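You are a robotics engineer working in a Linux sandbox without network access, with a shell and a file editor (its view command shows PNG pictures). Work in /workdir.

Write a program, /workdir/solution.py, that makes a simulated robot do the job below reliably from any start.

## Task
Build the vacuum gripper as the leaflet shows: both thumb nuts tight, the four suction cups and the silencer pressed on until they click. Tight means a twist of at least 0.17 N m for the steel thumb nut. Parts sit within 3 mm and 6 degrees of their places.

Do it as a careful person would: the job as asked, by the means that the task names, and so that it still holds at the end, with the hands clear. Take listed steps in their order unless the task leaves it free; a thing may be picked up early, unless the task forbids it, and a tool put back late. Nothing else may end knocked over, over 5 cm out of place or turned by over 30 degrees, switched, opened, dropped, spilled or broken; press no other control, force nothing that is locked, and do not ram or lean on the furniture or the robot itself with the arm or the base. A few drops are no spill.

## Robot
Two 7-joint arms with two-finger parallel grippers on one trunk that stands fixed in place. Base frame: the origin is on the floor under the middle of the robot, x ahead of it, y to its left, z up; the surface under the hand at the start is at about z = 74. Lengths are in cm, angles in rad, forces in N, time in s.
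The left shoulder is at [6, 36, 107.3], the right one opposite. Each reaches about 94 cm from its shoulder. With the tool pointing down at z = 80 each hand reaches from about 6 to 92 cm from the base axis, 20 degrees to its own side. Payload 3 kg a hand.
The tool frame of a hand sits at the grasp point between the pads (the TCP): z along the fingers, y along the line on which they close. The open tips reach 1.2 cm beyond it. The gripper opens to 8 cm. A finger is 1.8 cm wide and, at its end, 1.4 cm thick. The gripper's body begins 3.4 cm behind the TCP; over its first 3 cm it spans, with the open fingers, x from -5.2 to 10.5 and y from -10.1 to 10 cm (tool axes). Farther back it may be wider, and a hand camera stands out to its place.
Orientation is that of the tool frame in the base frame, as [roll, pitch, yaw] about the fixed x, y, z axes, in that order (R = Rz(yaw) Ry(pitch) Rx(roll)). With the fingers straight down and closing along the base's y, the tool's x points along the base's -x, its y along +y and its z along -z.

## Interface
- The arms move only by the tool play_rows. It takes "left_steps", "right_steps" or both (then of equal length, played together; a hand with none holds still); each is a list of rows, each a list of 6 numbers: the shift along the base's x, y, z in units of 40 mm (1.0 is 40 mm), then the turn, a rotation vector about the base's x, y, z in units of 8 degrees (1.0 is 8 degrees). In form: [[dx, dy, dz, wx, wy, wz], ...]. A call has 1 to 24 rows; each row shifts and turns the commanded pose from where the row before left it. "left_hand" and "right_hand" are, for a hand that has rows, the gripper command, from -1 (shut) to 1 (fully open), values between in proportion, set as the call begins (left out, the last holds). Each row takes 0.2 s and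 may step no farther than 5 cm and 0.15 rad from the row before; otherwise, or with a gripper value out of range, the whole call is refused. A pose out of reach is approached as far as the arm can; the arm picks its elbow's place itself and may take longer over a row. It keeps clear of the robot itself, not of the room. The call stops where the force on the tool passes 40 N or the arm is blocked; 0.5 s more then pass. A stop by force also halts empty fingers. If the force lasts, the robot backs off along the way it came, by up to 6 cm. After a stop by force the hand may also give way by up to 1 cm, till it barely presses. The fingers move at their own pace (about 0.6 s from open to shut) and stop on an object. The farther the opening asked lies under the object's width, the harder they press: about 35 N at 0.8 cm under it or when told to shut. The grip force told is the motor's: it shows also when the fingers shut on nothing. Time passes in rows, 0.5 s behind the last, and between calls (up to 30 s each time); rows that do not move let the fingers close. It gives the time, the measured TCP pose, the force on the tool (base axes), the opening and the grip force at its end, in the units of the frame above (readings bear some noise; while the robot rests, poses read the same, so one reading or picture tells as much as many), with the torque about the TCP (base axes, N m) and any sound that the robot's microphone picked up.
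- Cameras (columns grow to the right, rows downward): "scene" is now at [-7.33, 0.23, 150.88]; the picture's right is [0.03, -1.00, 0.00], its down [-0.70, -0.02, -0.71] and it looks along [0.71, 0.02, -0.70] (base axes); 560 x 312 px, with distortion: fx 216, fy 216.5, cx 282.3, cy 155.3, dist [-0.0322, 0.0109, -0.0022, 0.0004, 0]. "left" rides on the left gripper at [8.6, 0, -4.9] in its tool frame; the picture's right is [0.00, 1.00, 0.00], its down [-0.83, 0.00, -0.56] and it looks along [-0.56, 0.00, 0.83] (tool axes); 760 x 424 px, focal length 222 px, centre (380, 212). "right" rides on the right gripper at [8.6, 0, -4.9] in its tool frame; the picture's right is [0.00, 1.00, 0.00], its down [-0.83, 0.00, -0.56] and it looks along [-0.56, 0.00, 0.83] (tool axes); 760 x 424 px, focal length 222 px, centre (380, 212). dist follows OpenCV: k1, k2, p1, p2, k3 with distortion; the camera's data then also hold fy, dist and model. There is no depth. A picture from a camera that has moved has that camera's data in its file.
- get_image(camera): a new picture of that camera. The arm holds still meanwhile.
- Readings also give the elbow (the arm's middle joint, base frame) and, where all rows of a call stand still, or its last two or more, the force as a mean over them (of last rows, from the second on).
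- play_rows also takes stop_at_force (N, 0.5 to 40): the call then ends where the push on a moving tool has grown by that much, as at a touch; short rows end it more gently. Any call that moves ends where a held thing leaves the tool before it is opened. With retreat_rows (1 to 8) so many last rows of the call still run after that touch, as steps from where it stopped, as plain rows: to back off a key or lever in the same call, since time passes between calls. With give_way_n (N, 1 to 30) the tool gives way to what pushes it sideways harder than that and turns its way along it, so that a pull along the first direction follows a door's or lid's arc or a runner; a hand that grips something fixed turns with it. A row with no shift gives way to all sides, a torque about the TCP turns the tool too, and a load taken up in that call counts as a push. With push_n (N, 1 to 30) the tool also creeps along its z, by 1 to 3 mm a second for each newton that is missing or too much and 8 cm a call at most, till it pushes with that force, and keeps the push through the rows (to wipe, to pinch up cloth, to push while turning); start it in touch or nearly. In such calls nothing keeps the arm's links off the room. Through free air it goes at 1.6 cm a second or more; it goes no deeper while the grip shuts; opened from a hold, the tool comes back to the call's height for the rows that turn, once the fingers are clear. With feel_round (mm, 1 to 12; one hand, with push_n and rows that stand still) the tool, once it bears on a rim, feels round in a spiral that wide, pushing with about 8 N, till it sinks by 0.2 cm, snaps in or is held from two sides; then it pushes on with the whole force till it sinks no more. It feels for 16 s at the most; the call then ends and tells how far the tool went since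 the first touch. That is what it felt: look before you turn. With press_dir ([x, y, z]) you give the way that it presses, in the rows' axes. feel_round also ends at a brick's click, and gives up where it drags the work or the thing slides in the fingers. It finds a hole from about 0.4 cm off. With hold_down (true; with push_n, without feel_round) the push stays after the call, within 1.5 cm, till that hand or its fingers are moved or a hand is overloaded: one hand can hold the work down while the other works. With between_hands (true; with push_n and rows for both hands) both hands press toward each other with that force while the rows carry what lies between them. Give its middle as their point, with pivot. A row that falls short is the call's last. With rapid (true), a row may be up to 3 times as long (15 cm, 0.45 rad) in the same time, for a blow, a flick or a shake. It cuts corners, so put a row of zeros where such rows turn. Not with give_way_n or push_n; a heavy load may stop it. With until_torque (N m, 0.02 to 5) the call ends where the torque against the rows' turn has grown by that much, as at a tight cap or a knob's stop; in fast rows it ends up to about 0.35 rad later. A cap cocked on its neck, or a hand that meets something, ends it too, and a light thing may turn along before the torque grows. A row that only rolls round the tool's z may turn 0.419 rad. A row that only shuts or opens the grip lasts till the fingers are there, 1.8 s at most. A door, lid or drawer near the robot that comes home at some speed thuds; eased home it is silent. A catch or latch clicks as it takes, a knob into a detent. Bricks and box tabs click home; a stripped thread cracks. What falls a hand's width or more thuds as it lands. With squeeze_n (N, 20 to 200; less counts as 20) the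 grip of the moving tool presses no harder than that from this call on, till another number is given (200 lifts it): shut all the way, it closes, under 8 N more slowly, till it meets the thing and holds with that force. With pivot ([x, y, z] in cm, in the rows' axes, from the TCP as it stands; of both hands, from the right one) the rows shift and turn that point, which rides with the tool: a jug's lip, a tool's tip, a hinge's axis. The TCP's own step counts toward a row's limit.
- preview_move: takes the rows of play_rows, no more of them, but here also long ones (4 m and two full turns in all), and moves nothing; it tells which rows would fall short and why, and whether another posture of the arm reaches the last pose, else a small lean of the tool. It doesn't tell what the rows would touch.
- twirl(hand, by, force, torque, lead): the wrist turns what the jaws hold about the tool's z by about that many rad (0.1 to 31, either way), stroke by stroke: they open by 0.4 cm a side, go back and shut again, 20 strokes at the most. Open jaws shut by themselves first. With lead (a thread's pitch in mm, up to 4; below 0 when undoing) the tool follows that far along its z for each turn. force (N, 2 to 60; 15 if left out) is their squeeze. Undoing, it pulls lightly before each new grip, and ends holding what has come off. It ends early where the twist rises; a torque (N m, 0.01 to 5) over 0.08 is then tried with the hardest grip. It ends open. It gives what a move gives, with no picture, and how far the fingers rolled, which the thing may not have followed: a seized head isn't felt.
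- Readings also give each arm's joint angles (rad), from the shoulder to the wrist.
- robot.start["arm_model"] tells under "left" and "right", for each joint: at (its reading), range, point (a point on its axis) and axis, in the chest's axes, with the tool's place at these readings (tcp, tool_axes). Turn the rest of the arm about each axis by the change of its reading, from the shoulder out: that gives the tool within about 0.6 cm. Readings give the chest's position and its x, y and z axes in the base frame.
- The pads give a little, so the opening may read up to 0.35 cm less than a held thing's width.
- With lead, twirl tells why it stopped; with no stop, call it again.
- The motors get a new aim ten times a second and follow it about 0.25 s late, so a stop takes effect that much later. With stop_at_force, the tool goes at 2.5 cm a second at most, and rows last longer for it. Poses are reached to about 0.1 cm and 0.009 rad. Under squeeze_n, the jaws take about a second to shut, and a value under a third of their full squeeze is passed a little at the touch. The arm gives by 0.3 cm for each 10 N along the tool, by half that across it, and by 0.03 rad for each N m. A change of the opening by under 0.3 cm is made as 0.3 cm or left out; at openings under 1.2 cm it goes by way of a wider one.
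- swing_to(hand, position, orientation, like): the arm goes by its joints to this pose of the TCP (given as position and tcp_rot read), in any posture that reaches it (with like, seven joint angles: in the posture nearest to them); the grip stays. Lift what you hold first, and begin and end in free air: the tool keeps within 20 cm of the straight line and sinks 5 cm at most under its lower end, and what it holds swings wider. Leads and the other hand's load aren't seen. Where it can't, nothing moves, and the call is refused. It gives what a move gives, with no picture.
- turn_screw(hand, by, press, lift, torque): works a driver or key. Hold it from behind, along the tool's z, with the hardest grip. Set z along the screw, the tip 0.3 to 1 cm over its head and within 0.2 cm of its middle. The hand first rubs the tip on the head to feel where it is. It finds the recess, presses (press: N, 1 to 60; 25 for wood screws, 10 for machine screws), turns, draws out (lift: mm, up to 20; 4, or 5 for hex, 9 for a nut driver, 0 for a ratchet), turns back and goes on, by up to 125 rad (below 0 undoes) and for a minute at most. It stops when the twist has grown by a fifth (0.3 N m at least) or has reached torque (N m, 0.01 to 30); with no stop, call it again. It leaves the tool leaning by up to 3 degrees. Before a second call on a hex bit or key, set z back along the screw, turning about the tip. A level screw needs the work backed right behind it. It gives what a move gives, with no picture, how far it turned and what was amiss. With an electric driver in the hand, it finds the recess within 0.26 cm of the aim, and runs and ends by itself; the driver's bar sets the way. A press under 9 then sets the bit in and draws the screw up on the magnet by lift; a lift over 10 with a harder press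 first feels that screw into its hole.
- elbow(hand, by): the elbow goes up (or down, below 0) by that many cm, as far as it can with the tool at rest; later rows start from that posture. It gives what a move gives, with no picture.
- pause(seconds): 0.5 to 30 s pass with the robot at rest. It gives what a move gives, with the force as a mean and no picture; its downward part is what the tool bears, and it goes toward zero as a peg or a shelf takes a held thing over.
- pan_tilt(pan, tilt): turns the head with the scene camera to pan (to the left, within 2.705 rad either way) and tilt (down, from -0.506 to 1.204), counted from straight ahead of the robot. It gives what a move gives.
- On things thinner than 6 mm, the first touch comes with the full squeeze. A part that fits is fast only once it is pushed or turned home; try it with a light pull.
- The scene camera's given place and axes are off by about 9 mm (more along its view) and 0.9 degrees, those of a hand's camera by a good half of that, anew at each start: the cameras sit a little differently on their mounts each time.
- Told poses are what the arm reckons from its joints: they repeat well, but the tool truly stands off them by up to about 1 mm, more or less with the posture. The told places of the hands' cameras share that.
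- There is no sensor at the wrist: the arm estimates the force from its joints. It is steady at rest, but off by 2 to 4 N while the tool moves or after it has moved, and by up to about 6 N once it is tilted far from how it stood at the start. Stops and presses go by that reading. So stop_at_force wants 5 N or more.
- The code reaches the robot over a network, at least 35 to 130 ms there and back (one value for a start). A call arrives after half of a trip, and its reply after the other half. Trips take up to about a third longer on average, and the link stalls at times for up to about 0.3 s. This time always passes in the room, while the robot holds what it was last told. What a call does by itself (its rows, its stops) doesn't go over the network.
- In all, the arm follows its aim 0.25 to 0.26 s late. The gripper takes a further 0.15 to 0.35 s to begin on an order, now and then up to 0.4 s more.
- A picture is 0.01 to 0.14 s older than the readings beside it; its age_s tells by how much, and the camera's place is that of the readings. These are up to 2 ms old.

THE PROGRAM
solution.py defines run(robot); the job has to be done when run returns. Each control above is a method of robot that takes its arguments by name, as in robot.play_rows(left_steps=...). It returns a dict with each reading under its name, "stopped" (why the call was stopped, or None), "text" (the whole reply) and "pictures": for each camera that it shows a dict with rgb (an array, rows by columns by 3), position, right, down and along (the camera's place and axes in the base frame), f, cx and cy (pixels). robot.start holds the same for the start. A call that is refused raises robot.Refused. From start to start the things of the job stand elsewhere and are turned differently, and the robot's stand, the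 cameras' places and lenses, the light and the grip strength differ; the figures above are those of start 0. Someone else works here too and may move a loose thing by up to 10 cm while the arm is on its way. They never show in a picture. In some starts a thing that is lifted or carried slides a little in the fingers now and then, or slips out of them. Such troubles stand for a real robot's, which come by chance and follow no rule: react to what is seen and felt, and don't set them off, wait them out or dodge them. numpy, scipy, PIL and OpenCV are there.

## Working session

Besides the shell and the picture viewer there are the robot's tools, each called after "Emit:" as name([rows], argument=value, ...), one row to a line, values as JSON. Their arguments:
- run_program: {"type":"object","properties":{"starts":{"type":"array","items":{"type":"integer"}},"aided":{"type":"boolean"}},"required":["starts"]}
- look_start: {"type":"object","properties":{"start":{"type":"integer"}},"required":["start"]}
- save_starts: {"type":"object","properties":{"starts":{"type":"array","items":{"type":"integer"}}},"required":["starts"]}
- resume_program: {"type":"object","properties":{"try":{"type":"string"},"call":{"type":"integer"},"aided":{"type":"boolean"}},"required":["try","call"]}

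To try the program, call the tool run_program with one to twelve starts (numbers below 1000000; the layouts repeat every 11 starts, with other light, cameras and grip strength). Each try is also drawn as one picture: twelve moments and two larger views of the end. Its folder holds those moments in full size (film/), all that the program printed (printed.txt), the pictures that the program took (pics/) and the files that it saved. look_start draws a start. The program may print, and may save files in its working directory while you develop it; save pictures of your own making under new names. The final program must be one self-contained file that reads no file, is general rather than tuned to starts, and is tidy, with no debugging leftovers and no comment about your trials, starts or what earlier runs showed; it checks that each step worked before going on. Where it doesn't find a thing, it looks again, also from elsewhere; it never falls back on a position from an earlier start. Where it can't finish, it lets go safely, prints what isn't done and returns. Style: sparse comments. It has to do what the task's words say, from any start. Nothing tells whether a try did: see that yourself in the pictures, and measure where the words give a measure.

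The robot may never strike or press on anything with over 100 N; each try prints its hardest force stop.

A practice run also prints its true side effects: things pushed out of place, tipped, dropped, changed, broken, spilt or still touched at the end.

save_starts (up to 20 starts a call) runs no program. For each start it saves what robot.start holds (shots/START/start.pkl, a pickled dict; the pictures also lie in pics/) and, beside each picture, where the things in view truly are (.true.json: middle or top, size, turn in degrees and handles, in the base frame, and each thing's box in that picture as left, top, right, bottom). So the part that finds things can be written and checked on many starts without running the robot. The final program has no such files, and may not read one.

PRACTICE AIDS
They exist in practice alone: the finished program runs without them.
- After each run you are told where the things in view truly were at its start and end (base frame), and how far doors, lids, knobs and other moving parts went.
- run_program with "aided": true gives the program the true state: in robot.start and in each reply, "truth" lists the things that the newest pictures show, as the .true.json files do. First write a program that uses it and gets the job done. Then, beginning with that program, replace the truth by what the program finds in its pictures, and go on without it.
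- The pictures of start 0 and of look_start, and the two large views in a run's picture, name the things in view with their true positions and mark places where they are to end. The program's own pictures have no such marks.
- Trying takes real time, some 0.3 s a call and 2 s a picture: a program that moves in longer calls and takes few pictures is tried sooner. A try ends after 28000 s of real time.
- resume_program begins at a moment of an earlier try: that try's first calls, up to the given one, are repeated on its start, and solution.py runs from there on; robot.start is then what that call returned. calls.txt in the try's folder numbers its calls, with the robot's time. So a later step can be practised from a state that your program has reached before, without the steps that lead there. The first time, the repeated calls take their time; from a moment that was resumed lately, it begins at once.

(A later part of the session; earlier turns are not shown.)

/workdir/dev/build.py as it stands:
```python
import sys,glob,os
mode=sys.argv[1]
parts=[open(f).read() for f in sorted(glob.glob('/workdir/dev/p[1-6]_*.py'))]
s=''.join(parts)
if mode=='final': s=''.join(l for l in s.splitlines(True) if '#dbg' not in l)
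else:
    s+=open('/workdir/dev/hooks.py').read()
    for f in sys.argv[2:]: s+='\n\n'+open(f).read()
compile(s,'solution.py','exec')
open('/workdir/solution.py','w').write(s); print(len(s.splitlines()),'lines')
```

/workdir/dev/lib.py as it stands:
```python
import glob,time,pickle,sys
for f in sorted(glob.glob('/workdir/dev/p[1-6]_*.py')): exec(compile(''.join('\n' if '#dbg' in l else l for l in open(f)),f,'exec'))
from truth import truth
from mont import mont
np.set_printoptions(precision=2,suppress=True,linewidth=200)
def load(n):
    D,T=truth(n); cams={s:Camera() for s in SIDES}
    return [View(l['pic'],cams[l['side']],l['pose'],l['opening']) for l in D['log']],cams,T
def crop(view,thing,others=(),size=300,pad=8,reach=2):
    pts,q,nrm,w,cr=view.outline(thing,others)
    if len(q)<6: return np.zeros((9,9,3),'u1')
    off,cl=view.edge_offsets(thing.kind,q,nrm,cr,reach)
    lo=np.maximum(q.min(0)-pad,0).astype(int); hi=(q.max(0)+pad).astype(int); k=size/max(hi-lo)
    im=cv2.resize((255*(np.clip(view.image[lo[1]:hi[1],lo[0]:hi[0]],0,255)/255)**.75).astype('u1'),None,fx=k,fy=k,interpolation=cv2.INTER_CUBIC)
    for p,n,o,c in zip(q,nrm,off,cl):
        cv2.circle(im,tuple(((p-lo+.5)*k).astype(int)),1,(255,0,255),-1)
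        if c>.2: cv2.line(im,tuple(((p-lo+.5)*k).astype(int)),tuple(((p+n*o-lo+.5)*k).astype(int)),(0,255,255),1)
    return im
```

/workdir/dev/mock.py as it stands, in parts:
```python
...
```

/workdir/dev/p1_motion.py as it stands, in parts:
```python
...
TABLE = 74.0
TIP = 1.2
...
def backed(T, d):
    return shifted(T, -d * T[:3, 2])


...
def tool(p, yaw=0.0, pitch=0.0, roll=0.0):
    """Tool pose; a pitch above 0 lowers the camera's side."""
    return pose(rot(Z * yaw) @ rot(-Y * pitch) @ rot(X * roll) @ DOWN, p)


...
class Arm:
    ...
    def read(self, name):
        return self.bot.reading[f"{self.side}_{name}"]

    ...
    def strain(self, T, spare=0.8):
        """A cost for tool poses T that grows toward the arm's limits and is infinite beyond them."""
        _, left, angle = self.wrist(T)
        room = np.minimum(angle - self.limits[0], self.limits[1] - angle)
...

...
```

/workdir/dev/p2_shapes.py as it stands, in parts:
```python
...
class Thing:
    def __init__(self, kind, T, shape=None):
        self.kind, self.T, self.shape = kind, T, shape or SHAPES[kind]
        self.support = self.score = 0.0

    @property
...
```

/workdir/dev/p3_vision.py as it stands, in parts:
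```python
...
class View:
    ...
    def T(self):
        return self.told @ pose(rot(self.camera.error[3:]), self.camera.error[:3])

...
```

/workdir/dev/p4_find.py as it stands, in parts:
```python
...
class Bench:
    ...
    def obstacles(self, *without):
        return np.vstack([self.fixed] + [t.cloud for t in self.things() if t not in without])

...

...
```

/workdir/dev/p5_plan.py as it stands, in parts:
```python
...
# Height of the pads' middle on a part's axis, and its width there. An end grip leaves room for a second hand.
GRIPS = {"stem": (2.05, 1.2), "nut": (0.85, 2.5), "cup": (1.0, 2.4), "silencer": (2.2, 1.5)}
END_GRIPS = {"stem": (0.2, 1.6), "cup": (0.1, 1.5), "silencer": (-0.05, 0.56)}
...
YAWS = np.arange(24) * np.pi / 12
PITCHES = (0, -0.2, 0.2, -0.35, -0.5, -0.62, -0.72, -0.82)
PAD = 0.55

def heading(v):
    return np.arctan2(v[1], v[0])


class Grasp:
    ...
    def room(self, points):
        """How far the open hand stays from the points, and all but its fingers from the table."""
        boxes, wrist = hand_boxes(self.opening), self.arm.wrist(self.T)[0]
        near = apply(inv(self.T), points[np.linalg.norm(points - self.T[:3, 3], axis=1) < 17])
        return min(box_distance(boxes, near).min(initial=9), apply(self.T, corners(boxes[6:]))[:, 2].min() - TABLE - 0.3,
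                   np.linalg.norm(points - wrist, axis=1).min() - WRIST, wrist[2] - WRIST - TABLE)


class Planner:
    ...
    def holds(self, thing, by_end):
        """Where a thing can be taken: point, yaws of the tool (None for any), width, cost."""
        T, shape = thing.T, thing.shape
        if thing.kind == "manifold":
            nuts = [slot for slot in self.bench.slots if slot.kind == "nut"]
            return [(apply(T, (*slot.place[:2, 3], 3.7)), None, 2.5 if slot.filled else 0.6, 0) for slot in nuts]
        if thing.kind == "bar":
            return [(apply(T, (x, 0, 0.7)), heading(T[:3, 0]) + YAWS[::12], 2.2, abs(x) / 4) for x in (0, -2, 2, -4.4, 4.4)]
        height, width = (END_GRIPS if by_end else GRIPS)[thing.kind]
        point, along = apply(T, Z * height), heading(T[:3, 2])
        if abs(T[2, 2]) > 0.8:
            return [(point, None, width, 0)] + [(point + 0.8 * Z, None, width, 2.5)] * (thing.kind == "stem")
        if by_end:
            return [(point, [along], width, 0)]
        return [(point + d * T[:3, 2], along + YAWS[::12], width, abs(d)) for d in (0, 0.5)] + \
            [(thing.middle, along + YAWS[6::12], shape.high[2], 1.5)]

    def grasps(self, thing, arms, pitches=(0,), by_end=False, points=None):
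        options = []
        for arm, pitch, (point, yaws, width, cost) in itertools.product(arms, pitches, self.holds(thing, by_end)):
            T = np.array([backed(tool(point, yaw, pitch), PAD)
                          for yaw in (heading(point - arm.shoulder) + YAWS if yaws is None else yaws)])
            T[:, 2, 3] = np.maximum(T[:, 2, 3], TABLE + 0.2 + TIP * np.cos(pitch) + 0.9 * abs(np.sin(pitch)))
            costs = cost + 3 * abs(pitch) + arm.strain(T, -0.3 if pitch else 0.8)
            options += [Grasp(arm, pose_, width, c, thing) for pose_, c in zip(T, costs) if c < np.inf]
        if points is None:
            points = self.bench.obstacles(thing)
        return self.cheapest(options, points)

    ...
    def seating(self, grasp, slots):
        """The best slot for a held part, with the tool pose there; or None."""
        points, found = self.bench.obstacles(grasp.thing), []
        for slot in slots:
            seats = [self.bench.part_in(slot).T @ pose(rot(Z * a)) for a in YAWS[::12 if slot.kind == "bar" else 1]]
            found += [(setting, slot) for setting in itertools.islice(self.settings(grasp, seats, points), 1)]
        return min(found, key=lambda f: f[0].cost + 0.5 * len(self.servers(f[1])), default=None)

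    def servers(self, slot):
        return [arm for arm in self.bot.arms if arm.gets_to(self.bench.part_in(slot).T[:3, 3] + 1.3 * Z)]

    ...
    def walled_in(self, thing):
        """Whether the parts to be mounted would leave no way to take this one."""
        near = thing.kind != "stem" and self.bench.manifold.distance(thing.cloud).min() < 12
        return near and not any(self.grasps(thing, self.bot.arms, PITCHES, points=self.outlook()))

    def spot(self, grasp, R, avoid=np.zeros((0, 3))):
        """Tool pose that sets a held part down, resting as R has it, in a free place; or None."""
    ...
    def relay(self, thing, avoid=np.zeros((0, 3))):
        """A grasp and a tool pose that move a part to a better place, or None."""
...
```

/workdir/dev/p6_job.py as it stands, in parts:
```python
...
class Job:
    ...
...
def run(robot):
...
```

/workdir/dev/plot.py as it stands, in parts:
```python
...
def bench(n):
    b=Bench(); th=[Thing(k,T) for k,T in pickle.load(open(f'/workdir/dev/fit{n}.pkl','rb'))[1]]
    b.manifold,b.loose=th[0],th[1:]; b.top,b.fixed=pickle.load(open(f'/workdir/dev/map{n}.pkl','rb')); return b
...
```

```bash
        return min(found, key=lambda f: f[0], default=[None])[1:]


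def trail(manifold, pin, shift, play):
    """The motions of the manifold while it is pulled by one point and swings in behind it."""
    n = int(np.linalg.norm(shift) / 1.5) + 1
    motions = [np.eye(4)]
    for k in range(1, n + 1):
        lever = (apply(motions[-1], pin) - apply(motions[-1] @ manifold.T, (0.5, 0, 0))) * [1, 1, 0]
        angle = play * np.cross(lever, shift / n)[2] / (22 + lever @ lever)
        motions.append(turned(shifted(motions[-1], shift / n), Z * angle, pin + shift * k / n))
    return motions
E
cat > p6_job.py <<'E'


# ---------------------------------------------------------------- the job

# Tool place (for the left hand), yaw and pitch of each picture; the second round is for what the first misses.
SURVEYS = [[((62, 17, 96), 0, 0), ((66, 19, 93), 0, 0.4), ((69, 24, 93), 1.5, 0), ((70, 20, 92), 0, -0.3),
            ((76, 19, 93), -1.5, 0), ((76, 18, 93), -3.0, -0.15)],
           [((72, 44, 94), -1.5, 0), ((68, 46, 94), 0.5, 0.2), ((60, 42, 92), 0.3, -0.3), ((60, 16, 90), -1.5, -0.1)]]
DEPTH = {"stem": 0.8, "bar": 3.5, "nut": 1.6, "cup": 0.9, "silencer": 1.2}
THREAD, LEAD = 0.6, 0.1
TIGHT = 0.22
IN_HAND = (0.2, 0.04, 0.06, 0.005, 0.03, 0.01)


class Job:
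    def __init__(self, robot):
        self.bot, self.bench = Bot(robot), Bench()
        self.plan = Planner(self.bot, self.bench)

    # ---- moving about

    def go(self, arm, *goals, **options):
        stop = arm.move(*goals, **options)
        self.check_hold(arm)
        miss = np.linalg.norm(arm.pose[:3, 3] - goals[-1][:3, 3])
        if stop or miss > 0.8:
            raise Trouble(f"the {arm.side} hand did not get there ({stop or 'out of reach'})")

    def check_hold(self, arm):
        if arm.held and arm.read("opening") < 0.4 * arm.held.width:
            kind, arm.held, self.bench.carried = arm.held.thing.kind, None, None
            raise Trouble(f"the {kind} slipped out of the fingers")

    def above(self, arm, T):
        """The pose over T at which the hand and its load clear everything on the bench."""
        low = min(apply(T, corners(hand_boxes(arm.width)))[:, 2].min(), arm.wrist(T)[0][2] - WRIST)
        if arm.held:
            low = min(low, apply(T @ arm.held.hold, arm.held.thing.shape.cloud)[:, 2].min())
        tallest = max([t.cloud[:, 2].max() for t in self.bench.things()] if self.bench.manifold else [TABLE + 7])
        return shifted(T, Z * max(max(tallest + 1.4, TABLE + 6.2) - low, 0))

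    @staticmethod
    def drawn_in(arm, T):
        """The pose near T at which the hand has room to turn."""
        out = (T[:3, 3] - arm.shoulder) * [1, 1, 0]
        return shifted(T, -unit(out) * max(np.linalg.norm(out) - 79, 0))

    def travel(self, arm, goal, width=None, settle=2):
        self.park(self.bot.other(arm))
        here, there = self.above(arm, arm.pose), self.above(arm, goal)
        self.go(arm, here, self.drawn_in(arm, here), self.drawn_in(arm, there), there, width=width, settle=settle)

    def park(self, arm):
        if not arm.parked:
            here = self.above(arm, arm.pose)
            self.go(arm, here, self.drawn_in(arm, here), arm.rest)

    def survey(self):
        bot, views = self.bot, []
        for arm in bot.arms:
            if arm.pose[2, 3] < TABLE + 16 or arm.pose[1, 3] * arm.out < 15:
                self.park(arm)
        for stations in SURVEYS:
            for (x, y, z), yaw, pitch in stations:
                if bot.play({a: a.route(tool((x, y * a.out, z), yaw * a.out, pitch), settle=2) for a in bot.arms}):
                    raise Trouble("a hand was stopped on its way to look")
                views += [arm.look() for arm in bot.arms]
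            for arm in bot.arms:
                self.check_hold(arm)
            if self.bench.update(views):
                break
        show(self)  #dbg
        if self.bench.manifold is None:
            raise Trouble("the manifold was not found")

    def look(self, arm):
        """A picture in which every loose part must still be in its place."""
        view = arm.look()
        for thing in self.bench.loose:
            share, weight = evidence([view], ["any"], thing.cloud)
            if (weight > 0.3).mean() > 0.9 and np.nanmean(share) < 0.25:
                raise Trouble(f"a {thing.kind} has been moved")
        return view

    # ---- taking and leaving

    def take(self, grasp):
        """Looks at a thing from above, lowers the open fingers round it and shuts them."""
        arm, thing = grasp.arm, grasp.thing
        self.travel(arm, grasp.T, grasp.opening)
        before = thing.T
        refit([self.look(arm)], thing, [t for t in self.bench.things() if t.distance(thing.middle) > 0 or t.kind != thing.kind])
        say(self.bot, "take", thing.kind, arm.side, thing.middle, "seen", thing.support, thing.T[:3, 3] - before[:3, 3], grasp.T[:3, 2])  #dbg
        if thing.support < 0.5:
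            raise Trouble(f"the {thing.kind} is not where it was")
        goal = thing.T @ inv(grasp.hold)
        self.go(arm, at_height(goal, arm.pose[2, 3]), goal, stop_at_force=10)
        arm.trim(goal)
        actual = inv(arm.pose) @ thing.T
        self.shut(grasp)
        grasp.hold[[0, 2], 3] = actual[[0, 2], 3]

    def shut(self, grasp):
        opening = grasp.arm.grip(0)
        say(self.bot, "  opening", opening, grasp.arm.read("ft_force"))  #dbg
        if not 0.45 * grasp.width < opening < grasp.width + 0.4:
            grasp.arm.grip(max(grasp.opening, opening + 0.8))
            raise Trouble(f"the fingers did not close on the {grasp.thing.kind}")

    def pick(self, grasp):
        self.take(grasp)
        self.bench.loose.remove(grasp.thing)
        grasp.arm.held, self.bench.carried = grasp, grasp.thing

    def release(self, arm):
        """Opens the hand and returns the thing as it now lies."""
        grasp, arm.held, self.bench.carried = arm.held, None, None
        grasp.thing.T = arm.pose @ grasp.hold
        arm.grip(grasp.opening)
        return grasp.thing

    def set_down(self, arm, setting=None):
        setting = setting or self.plan.spot(arm.held, arm.held.thing.T[:3, :3])
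        if setting is None:
            raise Trouble(f"there is no free place for the {arm.held.thing.kind}")
        self.travel(arm, setting.T, settle=0)
        self.go(arm, shifted(setting.T, 1.2 * Z))
        stop = arm.move(shifted(setting.T, -0.03 * Z), step=0.3, stop_at_force=7)
        self.check_hold(arm)
        say(self.bot, "set down", stop, arm.pose[:3, 3] - setting.T[:3, 3], arm.read("ft_force"), setting.T[:3, 3])  #dbg
        thing = self.release(arm)
        thing.T = at_height(thing.T, (setting.T @ inv(arm.pose) @ thing.T)[2, 3])
        self.bench.loose.append(thing)

    def relay(self, things, avoid=np.zeros((0, 3))):
        """Moves the first of the things that can be moved to a better place."""
        for thing in things:
            if found := self.plan.relay(thing, avoid):
                self.pick(found[0])
                self.set_down(found[0].arm, found[1])
                return True
        return False

    def hand_over(self, grasp):
        """Passes a part that lay or stood on its head to the other hand, which then holds it upright."""
        giver, taker, thing = grasp.arm, self.bot.other(grasp.arm), grasp.thing
        here = self.drawn_in(giver, at_height(giver.pose, 93))
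        self.go(giver, at_height(giver.pose, 93), here)
        for A, B in self.plan.meetings(grasp)[:20]:
            if self.bot.can_play(giver, giver.route(A)) and self.bot.can_play(taker, taker.route(backed(B, 9), B)):
                break
        else:
            raise Trouble(f"the hands cannot meet to turn the {thing.kind} up")
        say(self.bot, "hand over", A[:3, 2], B[:3, 2], A[:3, 1], A[:3, 3])  #dbg
        self.go(giver, A, settle=1)
        second = Grasp(taker, giver.pose @ inv(A) @ B, GRIPS[thing.kind][1], thing=thing)
        second.hold = inv(B) @ A @ grasp.hold
        self.go(taker, backed(second.T, 9), backed(second.T, 4), width=second.opening + 0.6, settle=1)
        try:
            taker.look()  #dbg
            self.go(taker, second.T, stop_at_force=8)
            self.check_hold(giver)
            taker.trim(second.T)
            self.shut(second)
            giver.held, taker.held, thing.T = None, second, np.eye(4)
            giver.grip(grasp.opening + 0.6)
        finally:
            empty = giver if taker.held else taker
            empty.move(backed(empty.pose, 9))
            self.park(empty)
        self.check_hold(taker)

    def haul(self):
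        """Pulls the manifold nearer, once its way is clear."""
        found = self.plan.haul()
        if not found:
            raise Trouble("the manifold cannot be brought within reach")
        grasp, shift, swept, blocking = found
        say(self.bot, "haul", shift, [t.kind for t in blocking])  #dbg
        if blocking:
            if not self.relay(blocking, swept):
                raise Trouble("the manifold's way cannot be cleared")
            return
        self.take(grasp)
        try:
            self.go(grasp.arm, shifted(grasp.arm.pose, shift), stop_at_force=20)
        finally:
            grasp.arm.grip(grasp.opening)
        self.survey()

    # ---- mounting

    def sight(self, arm, slot):
        """The tool pose that seats the held part, from one picture of both it and the manifold."""
        bench, grasp, view = self.bench, arm.held, self.look(arm)
        shape = squashed(arm.read("opening")) if slot.kind == "cup" else None
        part = Thing(slot.kind, view.hand @ grasp.hold, shape)
        refit([view], bench.manifold, bench.things() + [part])
        if bench.manifold.support < 0.45:
            raise Trouble("the manifold is not where it was")
        fit([view], {part: IN_HAND}, bench.things(), reaches=(8, 6, 4, 3, 2, 2), axes=view.hand[:3, :3])
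        seat = bench.part_in(slot).T
        if slot.kind != "bar":
            seat = pose(rot(swing(part.T[:3, 2], Z)) @ part.T[:3, :3], seat[:3, 3])
        elif seat[:3, 0] @ part.T[:3, 0] < 0:
            seat = seat @ pose(rot(Z * np.pi))
        d = inv(view.hand) @ part.T  #dbg
        say(self.bot, "  sight", bench.manifold.support, part.support, "in hand", d[:3, 3] - grasp.hold[:3, 3], rotvec(d[:3, :3] @ grasp.hold[:3, :3].T), "to go", (seat @ inv(part.T) @ view.hand)[:3, 3] - view.hand[:3, 3])  #dbg
        return seat @ inv(part.T) @ view.hand

    def insert(self, arm, goal):
        """Lowers the held part to the goal, feeling for the hole if it lands on a rim."""
        for attempt in range(3):
            stop = arm.move(at_height(arm.pose, goal[2, 3] - 0.04), step=0.3, stop_at_force=7)
            self.check_hold(arm)
            say(self.bot, "  insert", stop, arm.pose[:3, 3] - goal[:3, 3], arm.read("ft_force"))  #dbg
            if arm.pose[2, 3] - goal[2, 3] < 0.3:
                return True
            if attempt < 2:
                arm.move(wait=3, push_n=8, feel_round=3 + 2 * attempt)
                say(self.bot, "  felt", arm.pose[:3, 3] - goal[:3, 3], arm.read("ft_force"), self.bot.reading["text"].split("clock")[0])  #dbg
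                arm.shift(0.3 * Z)
        return False

    def mount(self, arm):
        seating = self.plan.seating(arm.held, self.bench.next_slots())
        if seating is None:
            return self.set_down(arm)
        setting, slot = seating
        self.travel(arm, setting.T)
        goal = self.sight(arm, slot)
        hover = shifted(goal, Z * (DEPTH[slot.kind] + 0.6))
        self.go(arm, at_height(goal, arm.pose[2, 3]), hover, step=2, settle=2)
        goal = self.sight(arm, slot)
        arm.trim(at_height(goal, arm.pose[2, 3]))
        if not self.insert(arm, shifted(goal, Z * THREAD * (slot.kind == "nut"))):
            arm.move(at_height(arm.pose, hover[2, 3]), step=0.5)
            raise Trouble(f"the {slot.kind} did not go in")
        grasp, slot.filled = arm.held, True
        arm.held = self.bench.carried = None
        self.fasten(grasp, slot)

    def refasten(self, slot):
        part = self.bench.part_in(slot)
        points = np.vstack([t.cloud for t in self.bench.things() if np.linalg.norm(t.middle - part.middle) > 0.01])
        grasp = next(self.plan.grasps(part, self.plan.servers(slot), points=points), None)
        if grasp is None:
            raise Trouble(f"the {slot.kind} cannot be gripped where it sits")
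        self.take(grasp)
        self.fasten(grasp, slot)

    def fasten(self, grasp, slot):
        """Makes the gripped part fast, lets go and looks whether it sits."""
        arm = grasp.arm
        try:
            if slot.kind == "nut":
                slot.fast = self.tighten(grasp, slot)
            else:
                slot.fast = slot.kind in ("stem", "bar") or self.press(arm)
        finally:
            arm.grip(grasp.opening)
        self.go(arm, self.above(arm, arm.pose), settle=1)
        self.bench.inspect([self.look(arm)], [slot])
        say(self.bot, "  sits", slot.filled, slot.fast)  #dbg
        if not slot.fast:
            raise Trouble(f"the {slot.kind} does not sit as it should")

    def press(self, arm):
        """Pushes harder and harder till the part clicks."""
        self.bot.sounds, idle, sunk = "", arm.read("ft_force")[2], 0.0
        while "snap" not in self.bot.sounds and arm.read("ft_force")[2] - idle < 33 and sunk < 3:
            step = 0.4 if arm.read("ft_force")[2] - idle < 24 else 0.2
            if arm.shift(-step * Z, step=0.1):
                break
            sunk += step
            say(self.bot, "  press", sunk, arm.pose[2, 3], arm.read("ft_force"), self.bot.sounds)  #dbg
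        arm.shift(Z * np.clip(0.05 * (arm.read("ft_force")[2] - idle), 0.01, sunk + 0.01), step=0.3)
        return "snap" in self.bot.sounds

    def tighten(self, grasp, slot):
        """Turns a nut down stroke by stroke till the twist that it holds at rest is enough."""
        arm, turn, seated = grasp.arm, 0.0, False
        centre = self.bench.part_in(slot).T[:3, 3] * [1, 1, 0]
        centre = arm.pose[:3, 3] * [1, 1, 0] + (arm.pose[:3, :3] @ grasp.hold[:3, 3]) * [1, 1, 0] * 0
        top = self.bench.part_in(slot).T[2, 3] + GRIPS["nut"][0] + PAD
        while turn < 2 * np.pi * (THREAD / LEAD + 2.5):
            arm.grip(grasp.opening)
            height = top + max(THREAD - LEAD * turn / (2 * np.pi), 0)
            start = arm.wound_back(tool(centre + height * Z))
            self.go(arm, start)
            arm.trim(start)
            self.shut(grasp)
            rate = 0.4 if turn < 2 * np.pi * (THREAD / LEAD - 1.6) else 0.14
            if seated:
                arm.shift(-0.3 * Z)
                stop = arm.roll(-0.45, 0.07)
            else:
                arm.shift(-0.08 * Z)
                stop = arm.roll(-min(arm.stroke, 24 * rate), rate, until_torque=0.22)
            turn += abs(arm.wrist(arm.pose)[2] - arm.wrist(start)[2])
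            twist = arm.read("ft_torque")[2]
            arm.grip(grasp.opening)
            twist -= arm.read("ft_torque")[2]
            say(self.bot, "  stroke", turn / 2 / np.pi, stop, "twist", twist, arm.read("ft_force"))  #dbg
            if seated and twist > TIGHT:
                return True
            seated = twist > 0.1
        return False

    # ---- the order of the work

    def step(self):
        """Does the next thing that brings the gripper nearer to being built."""
        bench, plan, slots = self.bench, self.plan, self.bench.next_slots()
        for arm in self.bot.arms:
            if arm.held:
                ready = arm.held.thing.kind == slots[0].kind == "silencer" and arm.held.thing.upright
                return self.mount(arm) if ready else self.set_down(arm)
        if not all(plan.servers(slot) for slot in bench.slots if not slot.fast):
            return self.haul()
        for slot in slots:
            if slot.filled:
                return self.refasten(slot)
        if not any(slot.filled for slot in bench.slots) and self.relay(filter(plan.walled_in, bench.loose)):
            return None
        parts = [thing for thing in bench.loose if thing.kind == slots[0].kind]
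        if not parts:
            raise Trouble(f"no {slots[0].kind} was found")
        if grasp := plan.direct(parts, slots):
            self.pick(grasp)
            return self.mount(grasp.arm)
        for part in parts:
            if not part.upright and (grasp := next(plan.grasps(part, plan.takers(part), by_end=True), None)):
                self.pick(grasp)
                return self.hand_over(grasp)
        near = [t for t in bench.loose if t not in parts and min(p.distance(t.cloud).min() for p in parts) < 9]
        if not self.relay(parts + near):
            raise Trouble(f"no way was found to take a {slots[0].kind}")
        return None

    def work(self):
        self.survey()
        for _ in range(60):
            if not self.bench.next_slots():
                return
            self.step()
        raise Trouble("the work is getting nowhere")

    def finish(self):
        for arm in self.bot.arms:
            self.park(arm)


def run(robot):
    job = Job(robot)
    for _ in range(3):
        try:
            job.work()
            break
        except (Trouble, robot.Refused) as trouble:
            print("Looking again:", trouble)
            say(job.bot, "TROUBLE", trouble)  #dbg
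            job.plan.variety += 0.15
    job.finish()
    for slot in job.bench.slots:
        if not slot.fast:
            print("Not done:", slot.kind)
E
python - <<'E'
import re
s=open('p1_motion.py').read()
s=s.replace("import itertools\n","import heapq\nimport itertools\n")
s=s.replace("TIP = 1.2\n","TIP = 1.2\nWRIST = 6.5\n")
s=s.replace("        self.held = self.hold = None\n","        self.held = None\n")
s=s.replace('''    def wrist(self, T):''','''    @property
    def parked(self):
        return np.linalg.norm(self.pose[:3, 3] - self.rest[:3, 3]) < 2

    def wrist(self, T):''')
s=s.replace('''        cost = 0.6 * np.maximum(2.5 - left, 0) + np.maximum(0.7 - room, 0)
        return np.where((left > spare) & (room > 0.2), cost, np.inf)''','''        cost = 0.6 * np.maximum(2.5 - left, 0) + 3 * np.maximum(0.8 - left, 0) + np.maximum(0.7 - room, 0)
        return np.where((left > spare) & (room > 0.2) & (T[..., 1, 3] * self.out > -21), cost, np.inf)''')
s=s.replace("        return self.wrist(T)[1] > spare\n","        return (self.wrist(T)[1] > spare) & (points[..., 1] * self.out > -20)\n")
s=s.replace('''    def trim(self, goal):''','''    def wound_back(self, T):
        """The upright pose T, turned to where the longest tightening stroke begins."""
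        limit = self.limits[1] - 0.25 if self.sense > 0 else self.limits[0] + 0.25
        return turned(T, Z * self.sense * (limit - self.wrist(T)[2]), T[:3, 3])

    def roll(self, angle, rate, **options):
        T, n = self.pose, int(np.ceil(abs(angle) / rate))
        return self.bot.play({self: [turned(T, Z * angle * k / n, T[:3, 3]) for k in range(n + 1)]}, rapid=False, **options)

    def trim(self, goal):''')
s=s.replace('''        self.rest = tool(''','''        self.stroke = self.limits[1] - self.limits[0] - 0.5
        self.rest = tool(''')
s=s.replace("self.robot.play_rows(**call, **options)","self.robot.play_rows(**{**call, **options})")
open('p1_motion.py','w').write(s)
s=open('p2_shapes.py').read()
s=s.replace('''def box_surface(''','''def corners(boxes):
    return np.vstack([grid(*zip(box[:3], box[3:])).reshape(-1, 3) for box in boxes])


def box_surface(''')
s=s.replace('''class Thing:''','''def squashed(width):
    """A cup as it looks between the fingers."""
    shape = Shape(profile=SHAPES["cup"].profile)
    return shape


class Thing:''')
open('p2_shapes.py','w').write(s)
s=open('p4_find.py').read()
s=s.replace("        self.manifold, self.loose = None, []\n","        self.manifold, self.loose, self.carried = None, [], None\n",1)
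s=s.replace('''    def lacking(self):
        """How many parts of each kind are neither mounted nor found."""
        return {kind: n for kind, _ in STEPS
                if (n := sum(s.kind == kind and not s.filled for s in self.slots) - sum(t.kind == kind for t in self.loose))}
''','''    def next_slots(self):
        """The unfinished places of the leaflet's first unfinished step."""
        todo = [slot for slot in self.slots if not slot.fast]
        return [slot for slot in todo if slot.kind == todo[0].kind]

    def lacking(self):
        """How many parts of each kind are neither mounted nor found."""
        known = [t.kind for t in self.loose + [self.carried] if t] + [slot.kind for slot in self.slots if slot.filled]
        return {kind: len(places) - known.count(kind) for kind, places in STEPS if known.count(kind) < len(places)}

    def inspect(self, views, slots):
        """Takes back what is believed of these slots where the pictures say otherwise."""
        refit(views, self.manifold, self.things())
        for slot in slots:
            part, seat = self.part_in(slot), self.part_in(slot).middle
            others = [t for t in self.things() if t.kind != part.kind or np.linalg.norm(t.middle - seat) > 1]
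            fit(views, {part: (0.05, 0.05, 0.4, 0.02, 0.02, 0.01)}, others, reaches=(8, 6, 4, 3, 2))
            self.seen = (self.manifold.support, part.support, part.middle - seat)  #dbg
''')
open('p4_find.py','w').write(s)
s=open('hooks.py').read()
s=s.replace("held=arm.held and arm.held.kind,\n                    hold=arm.hold)","held=arm.held and arm.held.thing.kind,\n                    hold=arm.held and arm.held.hold.copy(), state=STATE())")
s=s.replace("LOG = []\n","LOG = []\nJOBS = []\n\n\ndef STATE():\n    if not JOBS or JOBS[0].bench.manifold is None: return None\n    b = JOBS[0].bench\n    return dict(manifold=b.manifold.T, loose=[(t.kind, t.T) for t in b.loose], slots=[(s.filled, s.fast) for s in b.slots], truth=JOBS[0].bot.reading.get('truth'))\n\n\n")
s+='''

def show(job):
    JOBS[:] = [job]
    b = job.bench
    say(job.bot, "survey", b.manifold and b.manifold.T[:2, 3], b.manifold and np.degrees(heading(b.manifold.T[:, 0])), b.manifold and b.manifold.support, "lacking", b.lacking(),
        " ".join(f"{t.kind[:3]}{t.middle[:2].round(1).tolist()}{'' if t.upright else 'L'}:{t.support:.2f}" for t in b.loose))
'''
open('hooks.py','w').write(s)
E
sed -i 's/say(self.bot, "  sits", slot.filled, slot.fast)/say(self.bot, "  sits", slot.filled, slot.fast, *self.bench.seen)/' p6_job.py
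cat > mock.py <<'E'
from plot import *
import lib,copy
class MockJob(Job):
    def __init__(s,n):
        s.bot=fakebot(); s.bench=bench(n); s.plan=Planner(s.bot,s.bench); s.log=[]
    def pick(s,g):
        s.bench.loose.remove(g.thing); g.arm.held=g; s.bench.carried=g.thing
        tilt=np.arccos(-g.T[2,2]); s.log.append(f"{g.arm.side[0].upper()}:{g.thing.kind[:3]}"+(f"(p{tilt:.2f} sp{g.arm.wrist(g.T)[1]:.1f})" if tilt>.01 else '')+(f"[room{g.room(s.bench.obstacles(g.thing)):.2f}]" if g.room(s.bench.obstacles(g.thing))<.8 else '')+(f"w{g.width}" if not g.thing.upright else ''))
    def set_down(s,arm,setting=None):
        setting=setting or s.plan.spot(arm.held,arm.held.thing.T[:3,:3]); t=arm.held.thing; t.T=setting.T@arm.held.hold; arm.held=s.bench.carried=None; s.bench.loose.append(t); s.log[-1]+=f">{t.middle[:2].round().astype(int).tolist()}"
    def mount(s,arm):
        st,slot=s.plan.seating(arm.held,s.bench.next_slots()); slot.filled=slot.fast=True; r=st.room(s.bench.obstacles()); arm.held=s.bench.carried=None; s.log[-1]+="*"
    def hand_over(s,g):
        A,B=s.plan.meetings(g)[0]; o=s.bot.other(g.arm); n=Grasp(o,B,GRIPS[g.thing.kind][1],thing=g.thing); n.hold=inv(B)@A@g.hold; g.thing.T=np.eye(4); g.arm.held=None; o.held=n; s.log[-1]+=f"~{A[:3,2].round(1)}"
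    def haul(s):
        f=s.plan.haul()
        if not f: raise Trouble('no haul')
        g,shift,swept,blocking=f
        if blocking:
            s.log.append(f'(clear {len(blocking)} for {shift[:2]})')
            if not s.relay(blocking,swept): raise Trouble('cannot clear')
            return
        m=s.bench.manifold; m.T=trail(m,backed(g.T,-PAD)[:3,3],shift,.8)[-1]@m.T; s.log.append(f"HAUL {g.arm.side} {shift[:2]} p{np.arccos(-g.T[2,2]):.2f}"); s.pic()
    def pic(s): s.ims.append(draw(s.bench.things(),s.bench.fixed))
if __name__=='__main__':
  for n in map(int,sys.argv[1:]):
    j=MockJob(n); j.ims=[]; t0=time.time()
    try:
        for k in range(60):
            if not j.bench.next_slots(): break
            j.step()
    except Trouble as e: j.log.append('TROUBLE '+str(e))
    print(f'L{n} {k} steps {time.time()-t0:.0f}s:',' '.join(j.log),flush=True)
E
(python mock.py 0 1 2 3 4 5 > o1.txt 2>&1 &  python mock.py 6 7 8 9 10 > o2.txt 2>&1; wait); cat o1.txt o2.txt
```

```text
Traceback (most recent call last):
  File "/workdir/dev/mock.py", line 31, in <module>
    j.step()
    ~~~~~~^^
  File "/workdir/dev/p6_job.py", line 335, in step
    return self.hand_over(grasp)
           ~~~~~~~~~~~~~~^^^^^^^
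  File "/workdir/dev/mock.py", line 14, in hand_over
    A,B=s.plan.meetings(g)[0]; o=s.bot.other(g.arm); n=Grasp(o,B,GRIPS[g.thing.kind][1],thing=g.thing); n.hold=inv(B)@A@g.hold; g.thing.T=np.eye(4); g.arm.held=None; o.held=n; s.log[-1]+=f"~{A[:3,2].round(1)}"
        ~~~~~~~~~~~~~~~^^^
  File "/workdir/dev/p5_plan.py", line 163, in meetings
    z, point = -grasp.hold[:3, 2], apply(grasp.hold, Z * TAKE_OVER[grasp.thing.kind])
                                                         ~~~~~~~~~^^^^^^^^^^^^^^^^^^
KeyError: 'bar'
L6 59 steps 27s: L:ste* L:ste* R:ste* L:ste* L:bar>[67, -9] L:bar>[71, 25] R:bar>[67, -9] L:bar>[71, 25] R:bar>[67, -9] L:bar>[71, 25] R:bar>[67, -9] L:bar>[71, 25] R:bar>[67, -9] L:bar>[71, 25] R:bar>[67, -9] L:bar>[71, 25] R:bar>[67, -9] L:bar>[71, 25] R:bar>[67, -9] L:bar>[71, 25] R:bar>[67, -9] L:bar>[71, 25] R:bar>[67, -9] L:bar>[71, 25] R:bar>[67, -9] L:bar>[71, 25] R:bar>[67, -9] L:bar>[71, 25] R:bar>[67, -9] L:bar>[71, 25] R:bar>[67, -9] L:bar>[71, 25] R:bar>[67, -9] L:bar>[71, 25] R:bar>[67, -9] L:bar>[71, 25] R:bar>[67, -9] L:bar>[71, 25] R:bar>[67, -9] L:bar>[71, 25] R:bar>[67, -9] L:bar>[71, 25] R:bar>[67, -9] L:bar>[71, 25] R:bar>[67, -9] L:bar>[71, 25] R:bar>[67, -9] L:bar>[71, 25] R:bar>[67, -9] L:bar>[71, 25] R:bar>[67, -9] L:bar>[71, 25] R:bar>[67, -9] L:bar>[71, 25] R:bar>[67, -9] L:bar>[71, 25] R:bar>[67, -9] L:bar>[71, 25] R:bar>[67, -9] L:bar>[71, 25]
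L7 59 steps 24s: (clear 2 for [-8  0]) R:ste>[61, -17] (clear 1 for [-8  0]) L:ste>[76, 34] HAUL left [-8  0] p0.00 L:ste* L:ste* L:ste* L:ste* L:bar>[72, 25] L:bar(p0.20 sp1.9)>[64, 24] L:bar>[72, 25] L:bar>[64, 24] L:bar>[72, 25] L:bar>[64, 24] L:bar>[72, 25] L:bar>[64, 24] L:bar>[72, 25] L:bar>[64, 24] L:bar>[72, 25] L:bar>[64, 24] L:bar>[72, 25] L:bar>[64, 24] L:bar>[72, 25] L:bar>[64, 24] L:bar>[72, 25] L:bar>[64, 24] L:bar>[72, 25] L:bar>[64, 24] L:bar>[72, 25] L:bar>[64, 24] L:bar>[72, 25] L:bar>[64, 24] L:bar>[72, 25] L:bar>[64, 24] L:bar>[72, 25] L:bar>[64, 24] L:bar>[72, 25] L:bar>[64, 24] L:bar>[72, 25] L:bar>[64, 24] L:bar>[72, 25] L:bar>[64, 24] L:bar>[72, 25] L:bar>[64, 24] L:bar>[72, 25] L:bar>[64, 24] L:bar>[72, 25] L:bar>[64, 24] L:bar>[72, 25] L:bar>[64, 24] L:bar>[72, 25] L:bar>[64, 24] L:bar>[72, 25] L:bar>[64, 24] L:bar>[72, 25] L:bar>[64, 24] L:bar>[72, 25] L:bar>[64, 24] L:bar>[72, 25] L:bar>[64, 24] L:bar>[72, 25]
L8 59 steps 33s: L:ste* R:ste* L:ste* L:ste* L:bar>[62, 14] L:bar>[68, 18] L:bar>[62, 13] L:bar>[68, 18] L:bar>[62, 13] L:bar>[68, 18] L:bar>[62, 13] L:bar>[68, 18] L:bar>[62, 13] L:bar>[68, 18] L:bar>[62, 13] L:bar>[68, 18] L:bar>[62, 13] L:bar>[68, 18] L:bar>[62, 13] L:bar>[68, 18] L:bar>[62, 13] L:bar>[68, 18] L:bar>[62, 13] L:bar>[68, 18] L:bar>[62, 13] L:bar>[68, 18] L:bar>[62, 13] L:bar>[68, 18] L:bar>[62, 13] L:bar>[68, 18] L:bar>[62, 13] L:bar>[68, 18] L:bar>[62, 13] L:bar>[68, 18] L:bar>[62, 13] L:bar>[68, 18] L:bar>[62, 13] L:bar>[68, 18] L:bar>[62, 13] L:bar>[68, 18] L:bar>[62, 13] L:bar>[68, 18] L:bar>[62, 13] L:bar>[68, 18] L:bar>[62, 13] L:bar>[68, 18] L:bar>[62, 13] L:bar>[68, 18] L:bar>[62, 13] L:bar>[68, 18] L:bar>[62, 13] L:bar>[68, 18] L:bar>[62, 13] L:bar>[68, 18] L:bar>[62, 13] L:bar>[68, 18] L:bar>[62, 13] L:bar>[68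, 18] L:bar>[62, 13] L:bar>[68, 18]
L9 59 steps 31s: (clear 3 for [-10  -2]) R:bar>[69, 8] (clear 2 for [-10  -2]) R:nut>[62, -25] (clear 1 for [-10  -2]) R:cup>[69, -44] HAUL right [-10  -2] p0.20 R:ste* R:ste* R:ste* L:ste(p0.20 sp2.5)>[62, 17] R:ste* R:bar>[64, 2] L:bar>[68, 10] L:bar>[64, 2] L:bar>[68, 10] L:bar>[64, 2] L:bar>[68, 10] R:bar>[64, 2] R:bar>[68, 10] L:bar>[64, 2] R:bar>[68, 10] L:bar>[64, 2] R:bar>[68, 10] L:bar>[64, 2] R:bar>[68, 10] L:bar>[64, 2] R:bar>[68, 10] L:bar>[64, 2] R:bar>[68, 10] L:bar>[64, 2] R:bar>[68, 10] L:bar>[64, 2] R:bar>[68, 10] L:bar>[64, 2] R:bar>[68, 10] L:bar>[64, 2] R:bar>[68, 10] L:bar>[64, 2] R:bar>[68, 10] L:bar>[64, 2] R:bar>[68, 10] L:bar>[64, 2] R:bar>[68, 10] L:bar>[64, 2] R:bar>[68, 10] L:bar>[64, 2] R:bar>[68, 10] L:bar>[64, 2] R:bar>[68, 10] L:bar>[64, 2] R:bar>[68, 10] L:bar>[64, 2] R:bar>[68, 10] L:bar>[64, 2] R:bar>[68, 10] L:bar>[64, 2] R:bar>[68, 10] L:bar>[64, 2] R:bar>[68, 10] L:bar>[64, 2] R:bar>[68, 10] L:bar>[64, 2]
L10 59 steps 24s: HAUL left [-2  0] p0.00 L:nut(p0.62 sp1.1)>[69, -8] L:ste* L:ste* L:ste* L:ste* L:bar>[69, 31] L:bar>[64, 20] L:bar>[69, 30] L:bar>[64, 20] L:bar>[69, 30] L:bar>[64, 20] L:bar>[69, 30] L:bar>[64, 20] L:bar>[69, 30] L:bar>[64, 20] L:bar>[69, 30] L:bar>[64, 20] L:bar>[69, 30] L:bar>[64, 20] L:bar>[69, 30] L:bar>[64, 20] L:bar>[69, 30] L:bar>[64, 20] L:bar>[69, 30] L:bar>[64, 20] L:bar>[69, 30] L:bar>[64, 20] L:bar>[69, 30] L:bar>[64, 20] L:bar>[69, 30] L:bar>[64, 20] L:bar>[69, 30] L:bar>[64, 20] L:bar>[69, 30] L:bar>[64, 20] L:bar>[69, 30] L:bar>[64, 20] L:bar>[69, 30] L:bar>[64, 20] L:bar>[69, 30] L:bar>[64, 20] L:bar>[69, 30] L:bar>[64, 20] L:bar>[69, 30] L:bar>[64, 20] L:bar>[69, 30] L:bar>[64, 20] L:bar>[69, 30] L:bar>[64, 20] L:bar>[69, 30] L:bar>[64, 20] L:bar>[69, 30] L:bar>[64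, 20] L:bar>[69, 30] L:bar>[64, 20] L:bar>[69, 30] L:bar>[64, 20] L:bar>[69, 30] L:bar>[64, 20]
```

```bash
cd /workdir/dev; python - <<'E'
s=open('p5_plan.py').read()
s=s.replace('"nut": (0.85, 2.5)','"nut": (0.95, 2.5)').replace("(x, 0, 0.7))","(x, 0, 0.95))").replace("> 0.25:","> 0.22:")
open('p5_plan.py','w').write(s)
s=open('p6_job.py').read()
s=s.replace('''            if found := self.plan.relay(thing, avoid):
''','''            if thing.moves < 3 and (found := self.plan.relay(thing, avoid)):
                thing.moves += 1
''')
open('p6_job.py','w').write(s)
s=open('p2_shapes.py').read()
s=s.replace("        self.support = self.score = 0.0\n","        self.support = self.score = self.moves = 0\n")
open('p2_shapes.py','w').write(s)
E
(python mock.py 0 1 2 3 4 5 > o1.txt 2>&1 &  python mock.py 6 7 8 9 10 > o2.txt 2>&1; wait); cat o1.txt o2.txt | cut -c1-900
```

```text
L0 7 steps 3s: L:ste* L:ste* L:ste(p0.50 sp0.9)>[62, -12] R:ste* R:ste(p0.72 sp0.1)[room0.78]>[62, -12] L:ste* L:bar* TROUBLE no way was found to take a bar
L1 19 steps 12s: HAUL left [-6  2] p0.00 L:ste* L:ste* R:ste* L:ste(p0.20 sp2.6)>[68, -9] L:ste* L:bar* L:bar* L:nut* R:nut(p0.50 sp2.6)>[68, -9] L:nut* R:cup* L:cup* L:cup[room0.58]* R:cup>[68, -9] L:cup* L:sil(p0.20 sp1.0)w3.3>[68, -9] R:silw0.56~[ 0.   0.7 -0.7]*
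L2 20 steps 19s: (clear 4 for [-18   4]) L:bar[room0.60]>[82, 26] (clear 3 for [-18   4]) R:ste>[69, -30] (clear 2 for [-18   4]) L:ste>[70, 26] (clear 1 for [-18   4]) L:silw1.5>[75, 31] HAUL right [-18   4] p0.50 R:ste* R:ste* L:ste* L:ste* L:bar* L:bar* R:nut* R:nut* R:cup* R:cup* R:cup* R:cup(p0.35 sp2.8)>[62, 16] R:cup* L:silw0.56~[ 0.  -0.7 -0.7]*
L3 20 steps 13s: (clear 1 for [-8  0]) R:bar>[69, -34] HAUL left [-8  0] p0.00 R:ste* L:ste* L:ste(p0.72 sp0.0)[room0.78]>[62, -16] L:ste* R:ste(p0.35 sp2.5)>[62, -16] L:ste* L:bar* R:bar* R:nut* R:nut(p0.35 sp2.4)>[62, -16] L:nut* R:cup* R:cup* R:cup* R:cup(p0.72 sp0.9)>[62, -15] L:cup* R:silw0.56~[ 0.   0.7 -0.7]*
L4 16 steps 8s: R:ste* R:ste* L:ste* R:ste(p0.35 sp2.4)>[76, -12] R:ste* L:bar* R:bar* R:nut* R:nut* R:cup* R:cup* R:cup* R:cup* R:sil(p0.35 sp2.4)w1.5>[62, 14] R:silw0.56~[ 0.   0.7 -0.7]*
L5 18 steps 7s: R:ste* R:ste* R:ste(p0.50 sp2.4)>[64, -9] R:ste* L:ste(p0.20 sp4.9)>[64, -9] R:ste* R:bar* R:bar* R:nut[room0.45]* R:nut* R:cup* R:cup* R:cup* R:cup(p0.35 sp1.3)>[71, -4] R:cup* R:silw1.5>[71, -4] L:silw0.56~[ 0.  -0.7 -0.7]*
L6 20 steps 6s: L:ste* L:ste* R:ste* L:ste* L:bar* L:bar* R:nut* L:nut(p0.50 sp0.9)>[67, -9] L:nut* L:cup* R:cupw2.4>[67, -9] L:cupw1.5~[ 0.  -0.6 -0.8]>[67, -9] L:cup* L:cup(p0.35 sp1.8)>[67, -9] R:cup* L:cup(p0.50 sp2.6)>[67, -9] L:cup* L:silw0.56~[ 0.  -0.7 -0.7]*
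L7 22 steps 16s: (clear 2 for [-8  0]) R:ste>[61, -17] (clear 1 for [-8  0]) L:ste>[76, 34] HAUL left [-8  0] p0.00 L:ste* L:ste* L:ste* L:ste* L:bar* L:bar* R:nut* L:nut* R:cup* R:cup>[62, -3] L:cup* R:cup>[62, -3] L:cup* R:cup(p0.62 sp2.2)[room0.73]w2.4>[62, -3] L:cupw1.5~[ 0. -1. -0.]>[62, -3] L:cup* L:silw0.56~[ 0.  -0.7 -0.7]*
L8 19 steps 7s: L:ste* R:ste* L:ste* L:ste* L:bar* L:bar* R:nut* R:nut* R:cup* L:cup* R:cupw2.4>[64, 15] L:cup[room0.66]w1.5~[ 0.  -0.6 -0.8]>[64, 15] L:cup* L:cup(p0.20 sp2.5)>[64, 15] L:cup* L:sil(p0.50 sp2.5)w3.3>[64, 15] R:silw0.56~[ 0.   0.7 -0.7]*
L9 20 steps 16s: (clear 3 for [-10  -2]) R:bar>[69, 8] (clear 2 for [-10  -2]) R:nut>[62, -25] (clear 1 for [-10  -2]) R:cup>[69, -44] HAUL right [-10  -2] p0.20 R:ste* R:ste* R:ste* L:ste(p0.20 sp2.5)>[62, 17] R:ste* R:bar* R:bar* R:nut* R:nut* R:cup* R:cup* R:cup* R:cup(p0.20 sp1.5)>[72, 3] R:cup* R:silw0.56~[ 0.   0.7 -0.7]*
L10 20 steps 9s: HAUL left [-2  0] p0.00 L:nut(p0.62 sp1.1)>[69, -8] L:ste* L:ste* L:ste* L:ste* L:bar* L:bar* L:nut* L:nut* L:cup* R:cup>[63, 6] L:cup* R:cup>[63, 6] L:cup* L:cup(p0.62 sp1.7)[room0.54]>[63, 6] L:cup* R:silw1.5>[62, 15] R:silw0.56~[ 0.   0.7 -0.7]*
```

```bash
cd /workdir/dev; cat > d3.py <<'E'
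from mock import *
j=MockJob(0); j.ims=[]
try:
    for k in range(60): j.step()
except Trouble as e: print(j.log)
bar=[t for t in j.bench.loose if t.kind=='bar'][0]; print(bar.middle, j.plan.walled_in(bar))
for a in j.bot.arms:
    for g in list(j.plan.grasps(bar,[a],PITCHES))[:8]: print(a.side,g.cost,g.T[:3,3],g.T[:3,2],g.room(j.bench.obstacles(bar)),g.hold[:3,3], j.plan.seating(g,j.bench.next_slots()), j.plan.spot(g,bar.T[:3,:3]))
print([(s.filled,[a.side for a in j.plan.servers(s)]) for s in j.bench.slots])
E
python d3.py
```

```text
['L:ste*', 'L:ste*', 'L:ste(p0.50 sp0.9)>[62, -12]', 'R:ste*', 'R:ste(p0.72 sp0.1)[room0.78]>[62, -12]', 'L:ste*', 'L:bar*']
[82.74 11.99 74.5 ] True
[(True, ['left']), (True, ['left', 'right']), (True, ['left']), (True, ['left']), (False, ['left', 'right']), (True, ['left']), (False, ['left', 'right']), (False, ['left']), (False, ['left']), (False, ['left', 'right']), (False, ['left']), (False, ['left']), (False, ['left', 'right'])]
```

```bash
cd /workdir/dev; python - <<'E'
s=open('p5_plan.py').read()
s=s.replace('''PITCHES = (0, -0.2, 0.2, -0.35, -0.5, -0.62, -0.72, -0.82)
''','''LEANS = [(pitch, 0) for pitch in (0, -0.2, 0.2, -0.35, -0.5, -0.62, -0.72, -0.82)] + \\
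    list(itertools.product((0, -0.2, -0.4), (-0.08, 0.08)))
''')
s=s.replace("PITCHES","LEANS").replace("pitches=(0,)","leans=LEANS[:1]")
s=s.replace('''        for arm, pitch, (point, yaws, width, cost) in itertools.product(arms, pitches, self.holds(thing, by_end)):
            T = np.array([backed(tool(point, yaw, pitch), PAD)
                          for yaw in (heading(point - arm.shoulder) + YAWS if yaws is None else yaws)])
            T[:, 2, 3] = np.maximum(T[:, 2, 3], TABLE + 0.2 + TIP * np.cos(pitch) + 0.9 * abs(np.sin(pitch)))
            costs = cost + 3 * abs(pitch) + arm.strain(T, -0.3 if pitch else 0.8)
''','''        for arm, (pitch, roll), (point, yaws, width, cost) in itertools.product(arms, leans, self.holds(thing, by_end)):
            if roll and yaws is None:
                continue
            T = np.array([backed(tool(point, yaw, pitch, roll), PAD)
                          for yaw in (heading(point - arm.shoulder) + YAWS if yaws is None else yaws)])
            tips = TIP * np.cos(pitch) + 0.9 * abs(np.sin(pitch)) + (width / 2 + 1.6) * abs(roll)
            T[:, 2, 3] = np.maximum(T[:, 2, 3], TABLE + 0.2 + tips)
            costs = cost + 3 * abs(pitch) + 15 * abs(roll) + arm.strain(T, -0.3 if len(leans) > 1 else 0.8)
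''')
open('p5_plan.py','w').write(s)
s=open('p6_job.py').read()
open('p6_job.py','w').write(s)
E
python mock.py 0 | cut -c1-900; python build.py dev
```

```text
L0 18 steps 6s: L:ste* L:ste* L:ste(p0.50 sp0.9)>[62, -12] R:ste* R:ste(p0.72 sp0.1)[room0.78]>[62, -12] L:ste* L:bar* L:bar(p0.08 sp1.1)>[62, -12] L:bar* L:nut* R:nut* R:cup* L:cup* L:cup* R:cup>[64, -14] L:cup* L:silw0.56~[ 0.  -0.7 -0.7]*
1470 lines
```

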